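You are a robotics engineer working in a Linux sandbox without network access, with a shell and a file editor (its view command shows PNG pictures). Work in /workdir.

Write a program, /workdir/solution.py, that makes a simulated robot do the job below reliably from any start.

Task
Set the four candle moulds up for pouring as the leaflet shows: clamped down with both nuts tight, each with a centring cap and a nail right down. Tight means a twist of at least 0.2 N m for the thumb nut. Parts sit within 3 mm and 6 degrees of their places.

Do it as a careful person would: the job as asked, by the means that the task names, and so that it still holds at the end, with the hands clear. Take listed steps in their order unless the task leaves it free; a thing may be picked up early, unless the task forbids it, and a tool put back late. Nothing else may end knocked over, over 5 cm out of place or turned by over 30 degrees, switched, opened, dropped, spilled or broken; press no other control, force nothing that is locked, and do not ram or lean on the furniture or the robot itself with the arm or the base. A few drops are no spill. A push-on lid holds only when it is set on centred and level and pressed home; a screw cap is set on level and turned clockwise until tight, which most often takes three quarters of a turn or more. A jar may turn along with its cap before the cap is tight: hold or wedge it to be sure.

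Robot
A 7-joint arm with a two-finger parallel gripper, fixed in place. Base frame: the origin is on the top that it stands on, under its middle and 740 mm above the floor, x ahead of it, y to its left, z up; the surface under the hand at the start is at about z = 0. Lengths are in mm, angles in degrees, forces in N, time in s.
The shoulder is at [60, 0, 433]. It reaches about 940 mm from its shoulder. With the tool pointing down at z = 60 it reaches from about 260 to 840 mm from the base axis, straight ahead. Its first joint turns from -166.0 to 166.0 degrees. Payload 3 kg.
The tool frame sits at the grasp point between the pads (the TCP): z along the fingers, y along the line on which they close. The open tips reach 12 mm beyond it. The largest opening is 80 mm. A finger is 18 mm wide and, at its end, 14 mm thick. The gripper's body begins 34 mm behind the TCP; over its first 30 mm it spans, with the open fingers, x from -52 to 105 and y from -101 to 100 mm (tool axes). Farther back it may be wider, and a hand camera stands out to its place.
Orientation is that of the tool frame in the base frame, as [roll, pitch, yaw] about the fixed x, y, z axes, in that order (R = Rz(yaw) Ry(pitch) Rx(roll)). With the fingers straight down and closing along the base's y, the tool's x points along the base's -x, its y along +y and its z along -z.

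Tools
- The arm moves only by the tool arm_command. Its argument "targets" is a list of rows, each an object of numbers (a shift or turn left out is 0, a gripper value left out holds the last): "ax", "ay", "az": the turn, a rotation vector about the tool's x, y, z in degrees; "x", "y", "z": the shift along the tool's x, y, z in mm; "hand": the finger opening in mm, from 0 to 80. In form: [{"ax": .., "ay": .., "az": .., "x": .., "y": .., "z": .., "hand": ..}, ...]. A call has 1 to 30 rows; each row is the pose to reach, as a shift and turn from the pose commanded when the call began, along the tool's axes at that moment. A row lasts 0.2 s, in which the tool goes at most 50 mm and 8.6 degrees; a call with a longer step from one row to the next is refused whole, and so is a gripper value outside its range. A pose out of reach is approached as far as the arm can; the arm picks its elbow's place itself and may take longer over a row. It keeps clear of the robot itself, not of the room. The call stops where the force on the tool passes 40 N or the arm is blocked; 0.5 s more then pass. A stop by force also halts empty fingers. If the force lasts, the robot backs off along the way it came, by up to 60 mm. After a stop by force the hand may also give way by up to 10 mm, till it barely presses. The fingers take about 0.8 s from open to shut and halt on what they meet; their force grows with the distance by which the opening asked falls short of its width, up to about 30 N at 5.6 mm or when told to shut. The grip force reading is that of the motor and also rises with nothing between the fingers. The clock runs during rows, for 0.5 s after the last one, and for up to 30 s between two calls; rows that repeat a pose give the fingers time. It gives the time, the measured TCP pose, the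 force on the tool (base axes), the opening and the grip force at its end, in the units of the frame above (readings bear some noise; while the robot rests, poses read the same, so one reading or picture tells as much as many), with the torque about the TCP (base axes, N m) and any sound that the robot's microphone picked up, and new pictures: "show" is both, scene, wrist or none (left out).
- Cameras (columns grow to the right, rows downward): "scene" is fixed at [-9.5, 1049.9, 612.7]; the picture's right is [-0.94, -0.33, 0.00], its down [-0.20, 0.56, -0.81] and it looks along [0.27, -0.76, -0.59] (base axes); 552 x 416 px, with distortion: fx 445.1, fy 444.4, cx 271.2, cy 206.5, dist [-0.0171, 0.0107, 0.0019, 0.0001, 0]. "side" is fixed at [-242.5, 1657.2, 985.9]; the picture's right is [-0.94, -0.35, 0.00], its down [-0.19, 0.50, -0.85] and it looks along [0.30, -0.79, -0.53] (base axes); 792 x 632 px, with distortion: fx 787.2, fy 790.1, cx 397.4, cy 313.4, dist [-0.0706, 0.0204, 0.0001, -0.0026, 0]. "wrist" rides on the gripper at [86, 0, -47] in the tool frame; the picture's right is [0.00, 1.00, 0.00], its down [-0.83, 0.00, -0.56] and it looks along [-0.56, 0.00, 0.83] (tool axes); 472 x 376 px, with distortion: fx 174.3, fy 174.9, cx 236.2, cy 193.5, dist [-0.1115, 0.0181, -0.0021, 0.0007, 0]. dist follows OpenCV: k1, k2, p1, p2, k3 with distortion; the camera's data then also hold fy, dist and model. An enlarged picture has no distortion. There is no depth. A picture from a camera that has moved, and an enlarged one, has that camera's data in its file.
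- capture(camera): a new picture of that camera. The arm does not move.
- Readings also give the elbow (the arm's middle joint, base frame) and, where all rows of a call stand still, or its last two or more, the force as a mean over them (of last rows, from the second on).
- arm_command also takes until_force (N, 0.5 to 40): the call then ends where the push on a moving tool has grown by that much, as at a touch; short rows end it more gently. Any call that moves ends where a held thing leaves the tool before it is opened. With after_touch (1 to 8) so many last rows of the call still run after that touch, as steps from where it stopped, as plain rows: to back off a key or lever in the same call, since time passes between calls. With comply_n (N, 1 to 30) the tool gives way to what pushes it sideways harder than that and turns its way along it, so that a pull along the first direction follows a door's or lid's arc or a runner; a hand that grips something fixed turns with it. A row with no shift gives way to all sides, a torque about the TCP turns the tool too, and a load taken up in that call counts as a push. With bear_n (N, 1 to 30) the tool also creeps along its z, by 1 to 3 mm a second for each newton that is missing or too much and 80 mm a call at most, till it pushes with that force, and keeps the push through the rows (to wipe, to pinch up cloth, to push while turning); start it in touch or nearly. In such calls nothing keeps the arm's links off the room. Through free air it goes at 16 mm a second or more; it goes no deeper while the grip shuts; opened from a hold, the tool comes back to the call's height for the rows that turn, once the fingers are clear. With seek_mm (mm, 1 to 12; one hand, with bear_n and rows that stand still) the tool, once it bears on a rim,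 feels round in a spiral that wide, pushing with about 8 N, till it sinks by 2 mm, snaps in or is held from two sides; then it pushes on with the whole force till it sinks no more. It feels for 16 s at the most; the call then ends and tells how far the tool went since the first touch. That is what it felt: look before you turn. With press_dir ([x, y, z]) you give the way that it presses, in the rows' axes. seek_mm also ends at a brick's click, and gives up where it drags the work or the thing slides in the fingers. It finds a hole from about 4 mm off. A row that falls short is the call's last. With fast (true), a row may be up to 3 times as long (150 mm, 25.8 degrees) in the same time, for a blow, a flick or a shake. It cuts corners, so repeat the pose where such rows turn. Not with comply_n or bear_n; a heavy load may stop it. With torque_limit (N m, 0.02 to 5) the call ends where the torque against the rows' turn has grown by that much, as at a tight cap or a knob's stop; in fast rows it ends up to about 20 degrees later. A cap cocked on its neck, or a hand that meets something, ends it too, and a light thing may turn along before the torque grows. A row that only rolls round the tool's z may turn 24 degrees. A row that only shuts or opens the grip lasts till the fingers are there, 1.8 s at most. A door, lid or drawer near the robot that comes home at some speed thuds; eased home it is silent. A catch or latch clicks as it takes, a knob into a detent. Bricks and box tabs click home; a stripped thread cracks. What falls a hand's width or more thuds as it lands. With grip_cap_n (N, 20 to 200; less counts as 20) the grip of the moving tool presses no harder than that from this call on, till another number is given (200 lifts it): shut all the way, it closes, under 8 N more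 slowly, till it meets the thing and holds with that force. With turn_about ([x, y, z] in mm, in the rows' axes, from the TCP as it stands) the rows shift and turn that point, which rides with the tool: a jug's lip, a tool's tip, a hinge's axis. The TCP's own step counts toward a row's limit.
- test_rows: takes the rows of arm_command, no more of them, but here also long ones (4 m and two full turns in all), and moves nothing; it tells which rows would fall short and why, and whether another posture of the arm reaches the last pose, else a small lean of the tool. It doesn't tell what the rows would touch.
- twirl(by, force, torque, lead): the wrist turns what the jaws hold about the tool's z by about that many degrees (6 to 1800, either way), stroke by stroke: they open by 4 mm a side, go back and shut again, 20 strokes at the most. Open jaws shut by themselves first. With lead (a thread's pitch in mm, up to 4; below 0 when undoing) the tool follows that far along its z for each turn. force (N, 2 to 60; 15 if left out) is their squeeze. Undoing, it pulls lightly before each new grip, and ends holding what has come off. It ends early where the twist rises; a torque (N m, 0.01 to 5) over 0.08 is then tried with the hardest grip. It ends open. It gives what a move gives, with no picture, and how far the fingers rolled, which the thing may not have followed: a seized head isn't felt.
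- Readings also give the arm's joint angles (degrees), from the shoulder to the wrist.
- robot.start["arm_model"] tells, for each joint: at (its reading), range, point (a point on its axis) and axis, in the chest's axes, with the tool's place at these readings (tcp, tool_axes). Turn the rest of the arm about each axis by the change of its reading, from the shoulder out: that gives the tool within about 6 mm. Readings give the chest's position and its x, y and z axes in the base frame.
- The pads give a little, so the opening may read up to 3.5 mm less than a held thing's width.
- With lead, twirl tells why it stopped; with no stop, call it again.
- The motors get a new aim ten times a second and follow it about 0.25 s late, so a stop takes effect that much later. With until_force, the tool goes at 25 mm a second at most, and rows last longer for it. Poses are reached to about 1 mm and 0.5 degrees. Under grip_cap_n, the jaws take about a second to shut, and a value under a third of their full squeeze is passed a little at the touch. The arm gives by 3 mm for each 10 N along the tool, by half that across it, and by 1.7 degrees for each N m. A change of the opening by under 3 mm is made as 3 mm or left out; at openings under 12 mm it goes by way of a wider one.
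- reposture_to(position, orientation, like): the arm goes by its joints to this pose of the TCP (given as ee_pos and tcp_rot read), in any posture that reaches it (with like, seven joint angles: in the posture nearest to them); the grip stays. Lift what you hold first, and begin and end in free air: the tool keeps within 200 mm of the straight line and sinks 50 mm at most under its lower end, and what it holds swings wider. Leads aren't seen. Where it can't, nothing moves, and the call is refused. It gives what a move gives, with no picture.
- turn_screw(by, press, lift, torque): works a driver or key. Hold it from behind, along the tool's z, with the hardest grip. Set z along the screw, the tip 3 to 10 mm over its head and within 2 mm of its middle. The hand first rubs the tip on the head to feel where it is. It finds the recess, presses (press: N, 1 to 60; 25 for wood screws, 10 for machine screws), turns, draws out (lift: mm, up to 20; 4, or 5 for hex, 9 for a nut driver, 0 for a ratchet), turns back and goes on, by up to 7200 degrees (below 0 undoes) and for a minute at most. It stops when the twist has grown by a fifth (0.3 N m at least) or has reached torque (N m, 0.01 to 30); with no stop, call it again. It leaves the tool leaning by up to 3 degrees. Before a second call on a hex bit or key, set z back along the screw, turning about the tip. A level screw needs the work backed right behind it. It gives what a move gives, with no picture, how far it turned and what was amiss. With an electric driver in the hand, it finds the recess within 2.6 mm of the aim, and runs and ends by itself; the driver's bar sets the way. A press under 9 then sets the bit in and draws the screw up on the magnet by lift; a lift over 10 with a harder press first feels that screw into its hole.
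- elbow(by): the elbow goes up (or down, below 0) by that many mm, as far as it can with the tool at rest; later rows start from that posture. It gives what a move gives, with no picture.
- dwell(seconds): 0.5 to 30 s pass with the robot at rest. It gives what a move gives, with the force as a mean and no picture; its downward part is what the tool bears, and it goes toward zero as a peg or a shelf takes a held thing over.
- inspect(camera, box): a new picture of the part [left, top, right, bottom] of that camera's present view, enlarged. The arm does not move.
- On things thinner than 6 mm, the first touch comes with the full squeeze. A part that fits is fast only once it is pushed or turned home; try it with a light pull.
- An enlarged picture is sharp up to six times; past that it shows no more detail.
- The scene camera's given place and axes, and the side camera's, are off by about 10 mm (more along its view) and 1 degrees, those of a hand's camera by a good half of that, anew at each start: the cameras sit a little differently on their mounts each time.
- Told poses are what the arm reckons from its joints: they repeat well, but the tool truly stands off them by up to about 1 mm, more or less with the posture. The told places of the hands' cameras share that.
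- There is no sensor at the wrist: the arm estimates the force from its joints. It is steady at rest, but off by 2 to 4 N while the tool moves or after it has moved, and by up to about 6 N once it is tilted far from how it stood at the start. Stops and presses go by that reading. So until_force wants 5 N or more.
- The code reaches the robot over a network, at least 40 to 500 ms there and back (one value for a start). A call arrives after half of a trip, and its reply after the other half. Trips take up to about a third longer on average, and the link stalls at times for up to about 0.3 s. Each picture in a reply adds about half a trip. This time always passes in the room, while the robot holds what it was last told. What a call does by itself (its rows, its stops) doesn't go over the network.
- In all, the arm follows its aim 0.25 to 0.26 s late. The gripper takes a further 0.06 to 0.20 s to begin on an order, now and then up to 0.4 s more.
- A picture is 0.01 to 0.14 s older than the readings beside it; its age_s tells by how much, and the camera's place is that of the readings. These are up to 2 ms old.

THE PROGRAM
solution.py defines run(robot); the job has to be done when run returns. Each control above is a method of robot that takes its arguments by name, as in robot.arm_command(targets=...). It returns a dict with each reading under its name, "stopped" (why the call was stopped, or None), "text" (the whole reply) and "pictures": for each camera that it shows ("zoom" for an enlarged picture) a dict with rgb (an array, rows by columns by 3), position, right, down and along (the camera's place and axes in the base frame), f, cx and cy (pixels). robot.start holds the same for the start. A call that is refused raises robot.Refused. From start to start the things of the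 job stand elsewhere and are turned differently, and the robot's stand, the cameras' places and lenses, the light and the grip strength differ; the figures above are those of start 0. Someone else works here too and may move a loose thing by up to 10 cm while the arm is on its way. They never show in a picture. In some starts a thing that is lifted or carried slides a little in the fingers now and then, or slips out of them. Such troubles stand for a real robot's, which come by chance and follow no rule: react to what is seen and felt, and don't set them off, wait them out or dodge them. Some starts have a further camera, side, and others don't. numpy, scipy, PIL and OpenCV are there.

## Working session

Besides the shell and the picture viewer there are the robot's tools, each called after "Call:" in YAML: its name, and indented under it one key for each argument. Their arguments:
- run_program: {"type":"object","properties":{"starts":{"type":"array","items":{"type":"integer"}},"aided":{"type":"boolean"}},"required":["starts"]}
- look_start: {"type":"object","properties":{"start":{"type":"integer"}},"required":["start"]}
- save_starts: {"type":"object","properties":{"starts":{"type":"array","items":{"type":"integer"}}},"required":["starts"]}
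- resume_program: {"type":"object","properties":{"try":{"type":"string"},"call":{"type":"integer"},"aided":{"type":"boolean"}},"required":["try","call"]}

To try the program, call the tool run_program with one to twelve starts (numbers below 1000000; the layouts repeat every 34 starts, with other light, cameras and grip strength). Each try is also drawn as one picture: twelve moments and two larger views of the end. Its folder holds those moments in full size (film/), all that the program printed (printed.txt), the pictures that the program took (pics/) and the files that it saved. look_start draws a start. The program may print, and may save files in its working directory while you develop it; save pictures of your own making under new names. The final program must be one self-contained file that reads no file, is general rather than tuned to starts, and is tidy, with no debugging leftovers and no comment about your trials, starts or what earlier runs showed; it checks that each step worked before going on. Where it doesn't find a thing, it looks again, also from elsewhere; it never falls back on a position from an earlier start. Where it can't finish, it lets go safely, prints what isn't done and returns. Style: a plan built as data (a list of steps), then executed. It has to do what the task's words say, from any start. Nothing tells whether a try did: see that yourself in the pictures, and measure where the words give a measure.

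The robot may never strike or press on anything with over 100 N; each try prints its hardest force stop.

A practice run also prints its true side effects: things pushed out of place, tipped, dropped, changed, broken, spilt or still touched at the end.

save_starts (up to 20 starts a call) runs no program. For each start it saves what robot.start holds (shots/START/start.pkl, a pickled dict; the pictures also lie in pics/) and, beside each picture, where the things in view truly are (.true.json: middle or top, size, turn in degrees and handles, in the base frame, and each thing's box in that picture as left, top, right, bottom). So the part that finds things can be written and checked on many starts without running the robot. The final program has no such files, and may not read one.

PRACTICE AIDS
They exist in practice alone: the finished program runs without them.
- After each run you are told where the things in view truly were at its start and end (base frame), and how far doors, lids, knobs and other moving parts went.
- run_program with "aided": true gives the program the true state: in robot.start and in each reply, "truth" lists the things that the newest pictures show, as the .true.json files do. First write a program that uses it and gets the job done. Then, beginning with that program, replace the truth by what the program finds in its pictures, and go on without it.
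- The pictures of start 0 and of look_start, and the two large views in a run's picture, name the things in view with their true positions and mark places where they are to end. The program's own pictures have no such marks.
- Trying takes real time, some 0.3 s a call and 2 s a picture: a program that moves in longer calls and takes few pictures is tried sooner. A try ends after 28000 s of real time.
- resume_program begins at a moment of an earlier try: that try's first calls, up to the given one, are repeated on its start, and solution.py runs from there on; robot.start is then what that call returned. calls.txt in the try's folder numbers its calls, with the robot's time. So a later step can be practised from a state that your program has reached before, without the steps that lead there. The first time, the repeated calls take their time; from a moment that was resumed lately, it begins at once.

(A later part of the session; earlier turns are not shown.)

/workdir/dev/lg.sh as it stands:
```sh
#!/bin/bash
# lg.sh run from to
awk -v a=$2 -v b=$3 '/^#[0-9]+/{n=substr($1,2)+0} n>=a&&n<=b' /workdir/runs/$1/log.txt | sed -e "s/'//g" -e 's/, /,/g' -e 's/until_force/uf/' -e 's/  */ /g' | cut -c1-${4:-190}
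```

View /workdir/runs/012_start1/film.png

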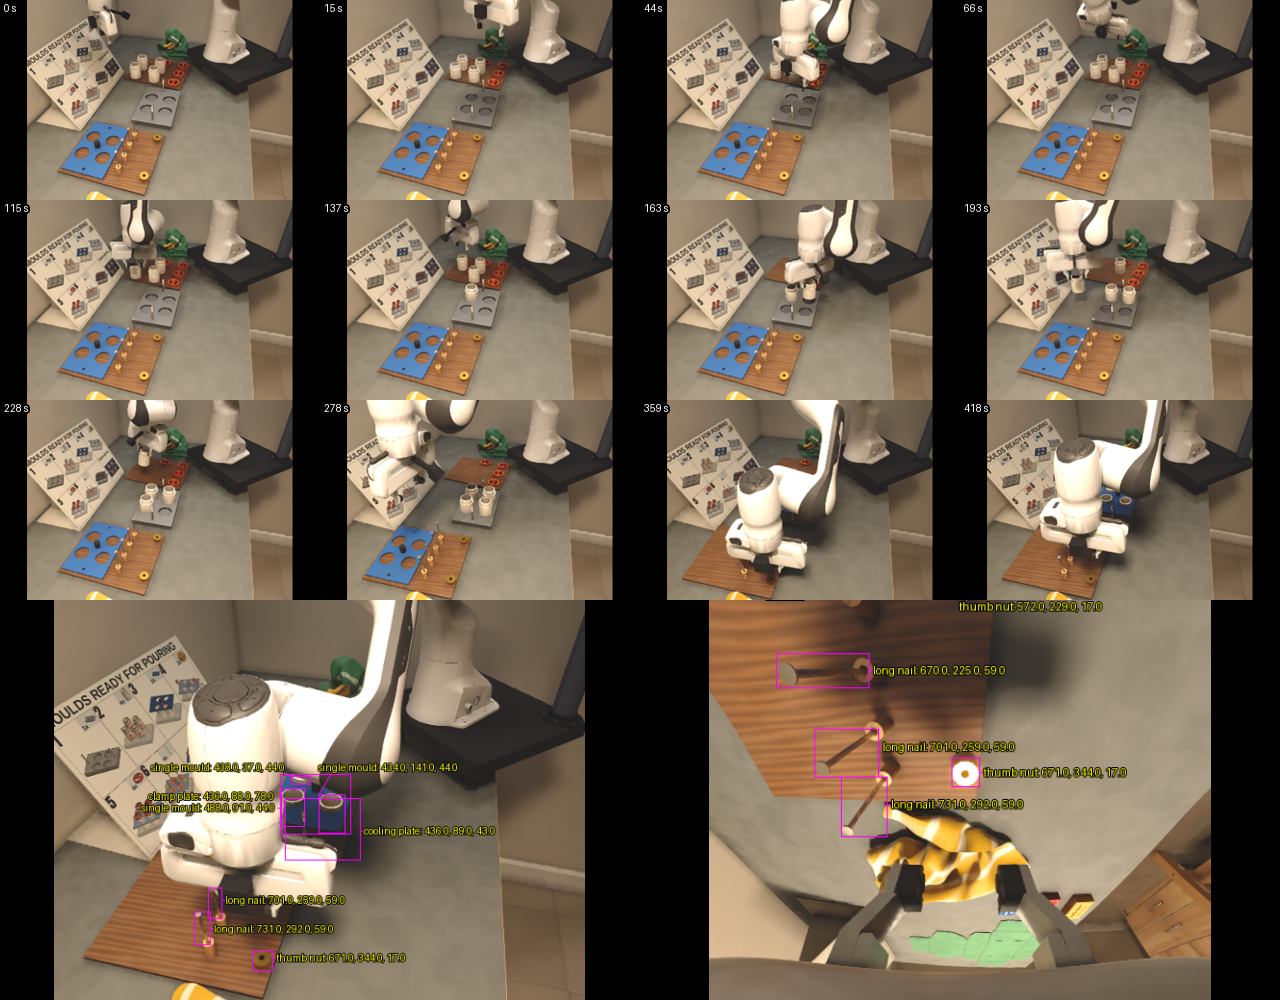

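```bash
cd /workdir && dev/lg.sh 012_start0 264 273 170; echo;  dev/lg.sh 012_start0 290 356 200 | grep -v "arm_c\|repos\|sight_ass"; echo; dev/lg.sh 012_start0 402 414; dev/lg.sh 012_start0 128 256 200 | grep -v "^#" | cut -c1-150 | head -40
```

```text
#264 repos {dq: 3} t 615.3 [244.6,278.4,124.2] F [1.0,2.3,-0.1] w 26.2 30.0 [92,19,-21,159,62,8,-26] 
 sight_load #265 0.82 [ 0.6 0. 0. -0.1 -0.2 -0. ] [ 245.1 278.8 108.7 0.2 0.1 -142.9]
 sight_assembly #265 0.72 [-0.8 -0.2 -0.2 0. 0. -0.1] [257.8 368.5 -0.2 0. 0. 81.9]
#266 arm_c {to: [0,0,16,0,0,0]} t 616.5 [244.7,279.1,107.8] F [1.0,0.5,0.9] w 26.2 29.7 
#267 arm_c {uf: 7,to: [0,0,20,0,0,0]} t 618.1 [245.0,279.1,100.6] F [0.7,0.8,1.1] w 26.2 30.4 stopped in row 5: touch 
#268 arm_c {to: [0,0,-23,0,0,0]} t 619.1 [244.8,279.2,122.7] F [-0.9,0.9,-0.8] w 26.2 30.5 
!! fit nut 1: the nut stopped 10 mm above its seat
#269 repos {dq: 2} t 620.9 [245.2,279.6,124.2] F [-0.7,0.8,-1.4] w 26.2 29.8 [90,19,-20,159,61,7,-26] 
 sight_load #270 0.82 [-0.5 -0.1 0. -0.1 1.1 -0. ] [ 245.3 279.4 108.7 0.1 -0.9 -142.9]
 sight_assembly #270 0.70 [ 0.3 0.2 -0.1 0. 0. 0.2] [257.3 368.2 -0.1 0. 0. 82.1]
#271 arm_c {to: [0,0,16,0,-1,0]} t 621.9 [244.8,279.4,108.0] F [-1.1,0.2,-0.3] w 26.2 29.7 
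#272 arm_c {uf: 7,to: [0,0,20,0,0,0]} t 624.4 [244.5,278.6,90.5] F [-0.6,0.3,1.6] w 26.2 30.2 stopped in row 9: touch 
#273 arm_c {to: [0,0,0,0,0,0,35]} t 625.5 [244.3,279.8,90.6] F [0.0,0.4,0.0] w 35.2 0.0 

 offset #291 0.88 [-0.4 0.2 0.2 0.2 0.3 0. ] [269.3 457. 75.6 0.1 0.3 -23.1]
== run nut 2 down #291
 nut_gap #296 0.88 [ 0.1 -0.2 0.4 0. 0. -0. ] [269.4 456.7 75.8 0. 0. -23.1]
#298 twirl {by: 900.0,force: 15,torque: 0.4,lead: 1.25} t 713.9 [269.9,457.1,91.0] F [-0.8,-0.3,0.5] w 41.0 0.1 [65,34,0,132,-1,15,45] [0.1,-0.02,0.01] [fingers rolled: 900.0,strokes: 7]
 nut_gap #299 0.89 [ 0.4 -0.1 -3.5 0. 0. 0. ] [269.7 456.7 72.4 0. 0. -23.1]
#300 twirl {by: 900.0,force: 15,torque: 0.4,lead: 1.25} t 776.2 [270.0,457.1,88.5] F [0.3,2.0,-0.1] w 40.6 0.1 [64,34,1,132,0,15,45] [-0.15,0.18,-0.14] [fingers rolled: 900.0,strokes: 7]
 nut_gap #301 0.87 [ 0.3 0. -3.3 0. 0. -0. ] [269.7 456.8 69.1 0. 0. -23.1]
#302 twirl {by: 149.07,force: 15,torque: 0.4,lead: 1.25} t 792.9 [269.8,456.9,87.6] F [0.7,1.9,-0.6] w 39.0 0.0 [73,34,-6,132,12,16,64] [-0.06,0.03,-0.19] [fingers rolled: 149.0,strokes: 3]
 nut_gap #303 0.85 [-0.4 -0.1 -0.4 0. 0. -0. ] [269. 456.9 68.7 0. 0. -23.1]
== run nut 1 down #304
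 nut_gap #308 0.87 [-0. -0.1 -0.1 0. 0. 0. ] [ 244.5 278.6 75.3 0. 0. -143.5]
#310 twirl {by: 900.0,force: 15,torque: 0.4,lead: 1.25} t 863.0 [243.9,278.7,89.1] F [0.1,0.9,1.1] w 41.3 0.1 [59,25,8,159,42,-4,32] [0.04,0.04,0.04] [fingers rolled: 900.0,strokes: 7]
 nut_gap #311 0.90 [ 0.3 -0.1 -3. 0. 0. -0. ] [ 244.3 278.4 72.3 0. 0. -143.5]
#312 twirl {by: 900.0,force: 15,torque: 0.4,lead: 1.25} t 925.8 [243.9,278.7,84.9] F [1.0,1.5,-0.2] w 40.6 0.1 [56,26,8,159,35,-6,39] [-0.15,0.22,-0.06] [fingers rolled: 900.0,strokes: 7]
 nut_gap #313 0.86 [ 0.3 -0.2 -3.2 0. 0. -0. ] [ 244.3 278.5 69.1 0. 0. -143.5]
#314 twirl {by: 144.9,force: 15,torque: 0.4,lead: 1.25} t 942.4 [244.2,278.5,84.1] F [0.4,0.7,-0.7] w 39.4 0.1 [58,27,9,158,46,-6,54] [-0.02,0.15,-0.19] [fingers rolled: 145.0,strokes: 3]
 nut_gap #315 0.87 [ 0.5 -0.4 -0.4 0. 0. -0. ] [ 243.9 278.6 68.7 0. 0. -143.5]
== tighten nut 1 #316
 nut_gap #320 0.90 [ 0.1 -0.2 0. 0. 0. 0. ] [ 244.2 278.6 68.8 0. 0. -143.8]
#322 twirl {by: 400,force: 25,torque: 0.4,lead: 1.25} t 985.9 [244.3,278.6,84.8] F [-0.5,0.5,-0.5] w 38.7 0.0 [56,26,8,160,34,-6,-17] [0.03,-0.04,-0.09] the twist at the wrist rose to the torque asked
 nut_gap #323 0.81 [-0.2 0.1 -1.1 0. 0. 0. ] [ 244.6 278.6 67.7 0. 0. -143.8]
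== tighten nut 2 #324
 nut_gap #328 0.76 [-0.1 0.2 0. 0. 0. -0. ] [269.6 456.7 68.7 0. 0. -23.1]
#330 twirl {by: 400,force: 25,torque: 0.4,lead: 1.25} t 1018.1 [269.6,456.9,85.3] F [0.4,0.8,-0.3] w 38.7 0.1 [63,34,2,132,-5,13,7] [-0.02,0.23,-0.09] the twist at the wrist rose to the torque asked f
 nut_gap #331 0.74 [-0.1 -0.5 -0.3 0. 0. -0. ] [269.3 456.1 68.4 0. 0. -23.1]
== tighten nut 1 #332
 nut_gap #336 0.86 [-0.3 1. 0.7 0. 0. 0. ] [ 244.7 278.6 68.4 0. 0. -143.5]
#338 twirl {by: 400,force: 25,torque: 0.4,lead: 1.25} t 1066.5 [243.3,278.1,84.7] F [0.5,1.3,-0.4] w 39.0 0.1 [56,26,3,161,9,-7,50] [-0.06,0.11,-0.05] the twist at the wrist rose to the torque asked f
 nut_gap #339 0.84 [ 0.5 1.2 -0.7 0. 0. -0. ] [ 244.1 278. 67.6 0. 0. -143.5]
== tighten nut 2 #340
 nut_gap #344 0.69 [ 0.1 0. -0.2 0. 0. 0. ] [269.4 456.3 68.2 0. 0. -23.2]
#346 twirl {by: 400,force: 25,torque: 0.4,lead: 1.25} t 1117.3 [269.1,455.5,85.2] F [0.9,1.5,0.2] w 41.3 0.0 [75,35,-7,132,18,14,68] [-0.08,0.21,-0.05] [fingers rolled: 400.0,strokes: 5]
#347 twirl {by: 400,force: 25,torque: 0.4,lead: 1.25} t 1172.0 [270.1,457.3,85.3] F [-0.5,1.9,0.6] w 41.6 0.1 [98,40,-27,128,50,23,-20] [-0.23,0.03,-0.07] the twist at the wrist rose to the torque ask
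 nut_gap #348 0.71 [-0.1 0.2 -0. 0. 0. 0. ] [269.3 456.5 68.1 0. 0. -23.2]
== fit cap 1 #349
 grasp cap [293. 15. 20.] tilt 0 2 8s (lean 0,[0.0,0.0,24.5,180.0,0.0,-75.0],14.5,0.0,1.1)
 sight #352 0.89 [-0.4 0.1 0.2 0. -0.3 0.1] [292.2 15.5 8.8 -0.3 -0. 88.6]

#402 repos {dq: 1} t 1269.1 [199.0,18.5,95.7] F [-0.7,1.0,0.9] w 24.0 0.1 [-7,38,25,152,141,-23,42] 
#403 arm_c {to: [0,0,0,0,0,0,28]} t 1270.0 [199.0,18.5,95.7] F [-0.8,1.2,0.7] w 27.2 0.0 
 sight #404 0.84 [-0.2 0.2 0.4 0. -0.2 0.2] [197.4 18.1 9. -0.2 -0. 88.8]
#405 arm_c {to: [6,0,13,0,0,0]} t 1270.9 [198.9,18.2,81.0] F [-1.5,1.6,2.6] w 27.2 0.1 
#406 arm_c {uf: 8,to: [19,0,41,0,0,0]} t 1273.3 [198.6,18.5,35.9] F [-2.4,1.3,2.4] w 27.2 0.0 
#407 arm_c {to: [0,0,0,0,0,0,0]} t 1274.6 [198.6,18.5,36.0] F [-2.3,1.3,2.5] w 14.1 29.8 
#408 arm_c {to: [-25,0,-54,0,0,0]} t 1275.8 [198.8,18.7,95.7] F [-1.7,0.7,-0.3] w 14.1 29.3 
#409 REFUSED reposture_to it found no way there; nothing moved [ 19.83 19.4 40.98 138.49 11.23 42.15 -135. ]
#410 REFUSED reposture_to it found no way there; nothing moved [ 6.02 29. 33.34 145.09 75.87 9.47 -45.9 ]
#411 REFUSED reposture_to it found no way there; nothing moved [ -0.89 33.8 29.52 148.4 108.18 -6.86 -1.35]
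!! fit cap 4: reposture_to was refused: it found no way there; nothing moved
#412 REFUSED reposture_to it found no way there; nothing moved [ 19.83 19.4 40.98 138.49 11.23 42.15 -135. ]
#413 REFUSED reposture_to it found no way there; nothing moved [ 6.02 29. 33.34 145.09 75.87 9.47 -45.9 ]
#414 REFUSED reposture_to it found no way there; nothing moved [ -0.89 33.8 29.52 148.4 108.18 -6.86 -1.35]
!! fit cap 4: reposture_to was refused: it found no way there; nothing moved
 sightings CLAMP 47 6s 0.93 [425 661 24] 0; 0.41 [417 735 25] 0; 0.37 [432 587 24] 0; 0.32 [351 654 24] 0; 0.28 [423 678 25] 0;
 sightings NAIL 1 3s 0.76 [271 459 73] 0; 0.59 [318 672 58] 0; 0.57 [313 719 59] 0; 0.57 [323 630 59] 0; 0.42 [310 639 59] 0;
 sightings NUT 1 3s 0.88 [260 599 17] 0; 0.84 [238 707 17] 0; 0.26 [251 693 16] 0; 0.26 [456 623 17] 0; 0.26 [322 624 17] 0;
 sightings NAIL 214 30s 0.63 [466 431 5] 89; 0.52 [445 773 13] 76; 0.49 [441 770 15] 88; 0.49 [443 780 4] 88; 0.48 [512 614 2] 89;
 sightings NAIL 280 2s 0.38 [466 421 7] 90; 0.35 [466 422 8] 85; 0.34 [464 421 12] 76; 0.34 [466 431 8] 84; 0.33 [466 433 6] 84;
 sightings NAIL 280 2s 0.48 [437 777 8] 83; 0.45 [443 766 6] 82; 0.45 [442 779 6] 85; 0.43 [442 777 2] 89; 0.41 [442 777 10] 76;
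 sightings NUT 112 21s 0.89 [238 708 16] 1; 0.89 [260 598 16] 7; 0.47 [243 618 18] 85; 0.44 [272 751 12] 67; 0.39 [244 616 25] 91;
 grasp clamp plate [425. 661. 24.] tilt 0 2 1s (lean 0,[0.0,0.0,22.0,180.0,0.0,90.0],18,0.0,0.8)
 sight #158 0.87 [ 0.1 -0.2 0.1 -0. -0. 0. ] [425. 660.9 8.6 -0. 0.1 95.8]
 sight_load #165 0.79 [ 0.3 0. 0.3 -0. -1.2 -2.1] [257.2 367.9 108.4 -1.2 0.2 79.8]
 sight_assembly #165 0.68 [ 0.3 -0.2 -0.2 0. 0. 0.3] [257.2 367.8 -0.2 0. 0. 81.9]
 offset #170 0.70 [ 0.1 0.5 -0.6 0.1 0.1 -0.1] [257.2 368.3 61.4 0.2 -0.1 81.8]
== fit nut 1 #170
 sightings NAIL 1 3s 0.42 [343 359 50] 0; 0.42 [341 343 50] 0; 0.39 [339 330 50] 0; 0.39 [346 379 50] 0; 0.33 [336 308 50] 0;
 sightings NUT 1 2s 0.55 [298 403 17] 0; 0.33 [325 404 28] 0; 0.33 [221 310 18] 0; 0.31 [281 325 18] 0; 0.30 [291 332 18] 0;
 sightings NAIL 214 26s 0.71 [194 357 29] 89; 0.64 [222 519 20] 77; 0.63 [240 514 24] 74; 0.61 [245 517 17] 86; 0.61 [235 515 24] 74;
 sightings NAIL 280 2s 0.29 [217 529 8] 89; 0.28 [226 528 13] 83; 0.25 [220 530 20] 74; 0.22 [221 529 8] 89; 0.21 [223 523 22] 89;
 sightings NAIL 280 2s 0.49 [243 526 9] 89; 0.47 [250 525 9] 89; 0.44 [227 528 10] 89; 0.34 [244 525 10] 85; 0.31 [227 527 17] 74;
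 sightings NAIL 280 2s 0.30 [250 524 18] 74; 0.28 [251 523 20] 73; 0.27 [237 525 19] 74; 0.25 [233 527 8] 81; 0.21 [255 518 22] 89;
 sightings NAIL 280 2s 0.34 [230 527 9] 90; 0.24 [241 526 10] 80; 0.22 [245 524 10] 86; 0.20 [251 521 15] 74; 0.17 [222 527 10] 82;
 sightings NUT 112 18s 0.51 [175 288 33] 77; 0.48 [200 467 35] 90; 0.43 [433 499 9] 51; 0.39 [199 468 35] 71; 0.38 [190 398 36] 66;
 sightings NUT 222 2s 0.45 [178 282 35] 90; 0.42 [173 298 28] 74; 0.39 [172 288 29] 74; 0.36 [180 285 34] 71; 0.29 [173 283 36] 89;
 sightings NAIL 1 3s 0.41 [339 330 50] 0; 0.41 [341 347 50] 0; 0.41 [340 336 50] 0; 0.41 [342 354 50] 0; 0.39 [344 366 50] 0;
 sightings NUT 1 2s 0.44 [214 436 28] 0; 0.37 [220 311 17] 0; 0.29 [326 407 27] 0; 0.28 [280 325 18] 0; 0.26 [194 184 17] 0;
 sightings NAIL 214 26s 0.77 [193 356 27] 88; 0.74 [191 342 24] 89; 0.72 [188 317 21] 89; 0.67 [175 317 12] 73; 0.55 [192 435 10] 84;
 sightings NUT 112 19s 0.77 [177 284 26] 98; 0.54 [200 465 41] 90; 0.50 [231 389 16] 26; 0.45 [173 283 35] 86; 0.44 [194 425 22] 78;
 sightings NUT 222 2s 0.41 [209 477 27] 90; 0.39 [203 467 32] 92; 0.36 [201 454 32] 92; 0.34 [195 462 30] 74; 0.32 [197 474 30] 74;
 sightings NAIL 1 3s 0.47 [287 704 59] 0; 0.46 [275 569 59] 0; 0.45 [281 658 58] 0; 0.42 [274 614 59] 0; 0.42 [346 550 59] 0;
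 sightings NUT 1 2s 0.88 [210 602 17] 0; 0.71 [216 713 17] 0; 0.38 [211 809 7] 0; 0.27 [227 699 17] 0; 0.26 [278 611 16] 0;
 sightings NAIL 214 24s 0.73 [282 453 35] 75; 0.69 [281 448 27] 89; 0.63 [184 609 8] 90; 0.61 [294 448 31] 83; 0.58 [407 582 22] 75;
 sightings NAIL 280 2s 0.68 [278 465 23] 91; 0.67 [288 464 27] 82; 0.67 [286 464 24] 89; 0.56 [292 467 67] 90; 0.48 [282 468 67] 87;
 sightings NAIL 280 1s 0.39 [288 440 22] 88; 0.18 [293 437 22] 87; 0.17 [273 435 24] 82; 0.16 [280 438 24] 94; 0.14 [287 460 29] 84;
 sightings NAIL 280 1s 0.12 [406 568 9] 91; 0.11 [410 588 9] 90; 0.11 [407 568 9] 87; 0.08 [402 589 21] 72; 0.07 [411 596 13] 82;
 grasp nut [216. 713. 17.] tilt 0 24 2s (lean 0,[0.0,0.0,15.5,180.0,0.0,0.0],25,0.0,0.8)
```

```bash
cd /workdir; grep twirl runs/012_start0/log.txt | tail -5 | cut -c150-; grep -n "torque_limit" dev/x*.py | cut -c1-260; grep -h "torque_limit\|twist" runs/00*/printed.txt | cut -c1-250 | head -12; grep -ho "sound[^]]*" runs/012*/log.txt | sort | uniq -c
```

```text
 -17] [0.03, -0.04, -0.09] the twist at the wrist rose to the torque asked for ['fingers rolled: 264.0', 'strokes: 4']
 7] [-0.02, 0.23, -0.09] the twist at the wrist rose to the torque asked for ['fingers rolled: 134.0', 'strokes: 4']
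50] [-0.06, 0.11, -0.05] the twist at the wrist rose to the torque asked for ['fingers rolled: 347.0', 'strokes: 5']
 68] [-0.08, 0.21, -0.05]  ['fingers rolled: 400.0', 'strokes: 5']
3, -20] [-0.23, 0.03, -0.07] the twist at the wrist rose to the torque asked for ['fingers rolled: 324.0', 'strokes: 6']
dev/x2.py:69:            arm.set_opening(0);roll(180,.8,torque_limit=.5);arm.set_opening(36);roll(-180);z=height(n)
dev/x3.py:69:            arm.set_opening(0);roll(180,.8,torque_limit=.5);arm.set_opening(36);roll(-180);z=height(n)
dev/x4.py:69:            arm.set_opening(0);roll(180,.8,torque_limit=.5);arm.set_opening(36);roll(-180);z=height(n)
```

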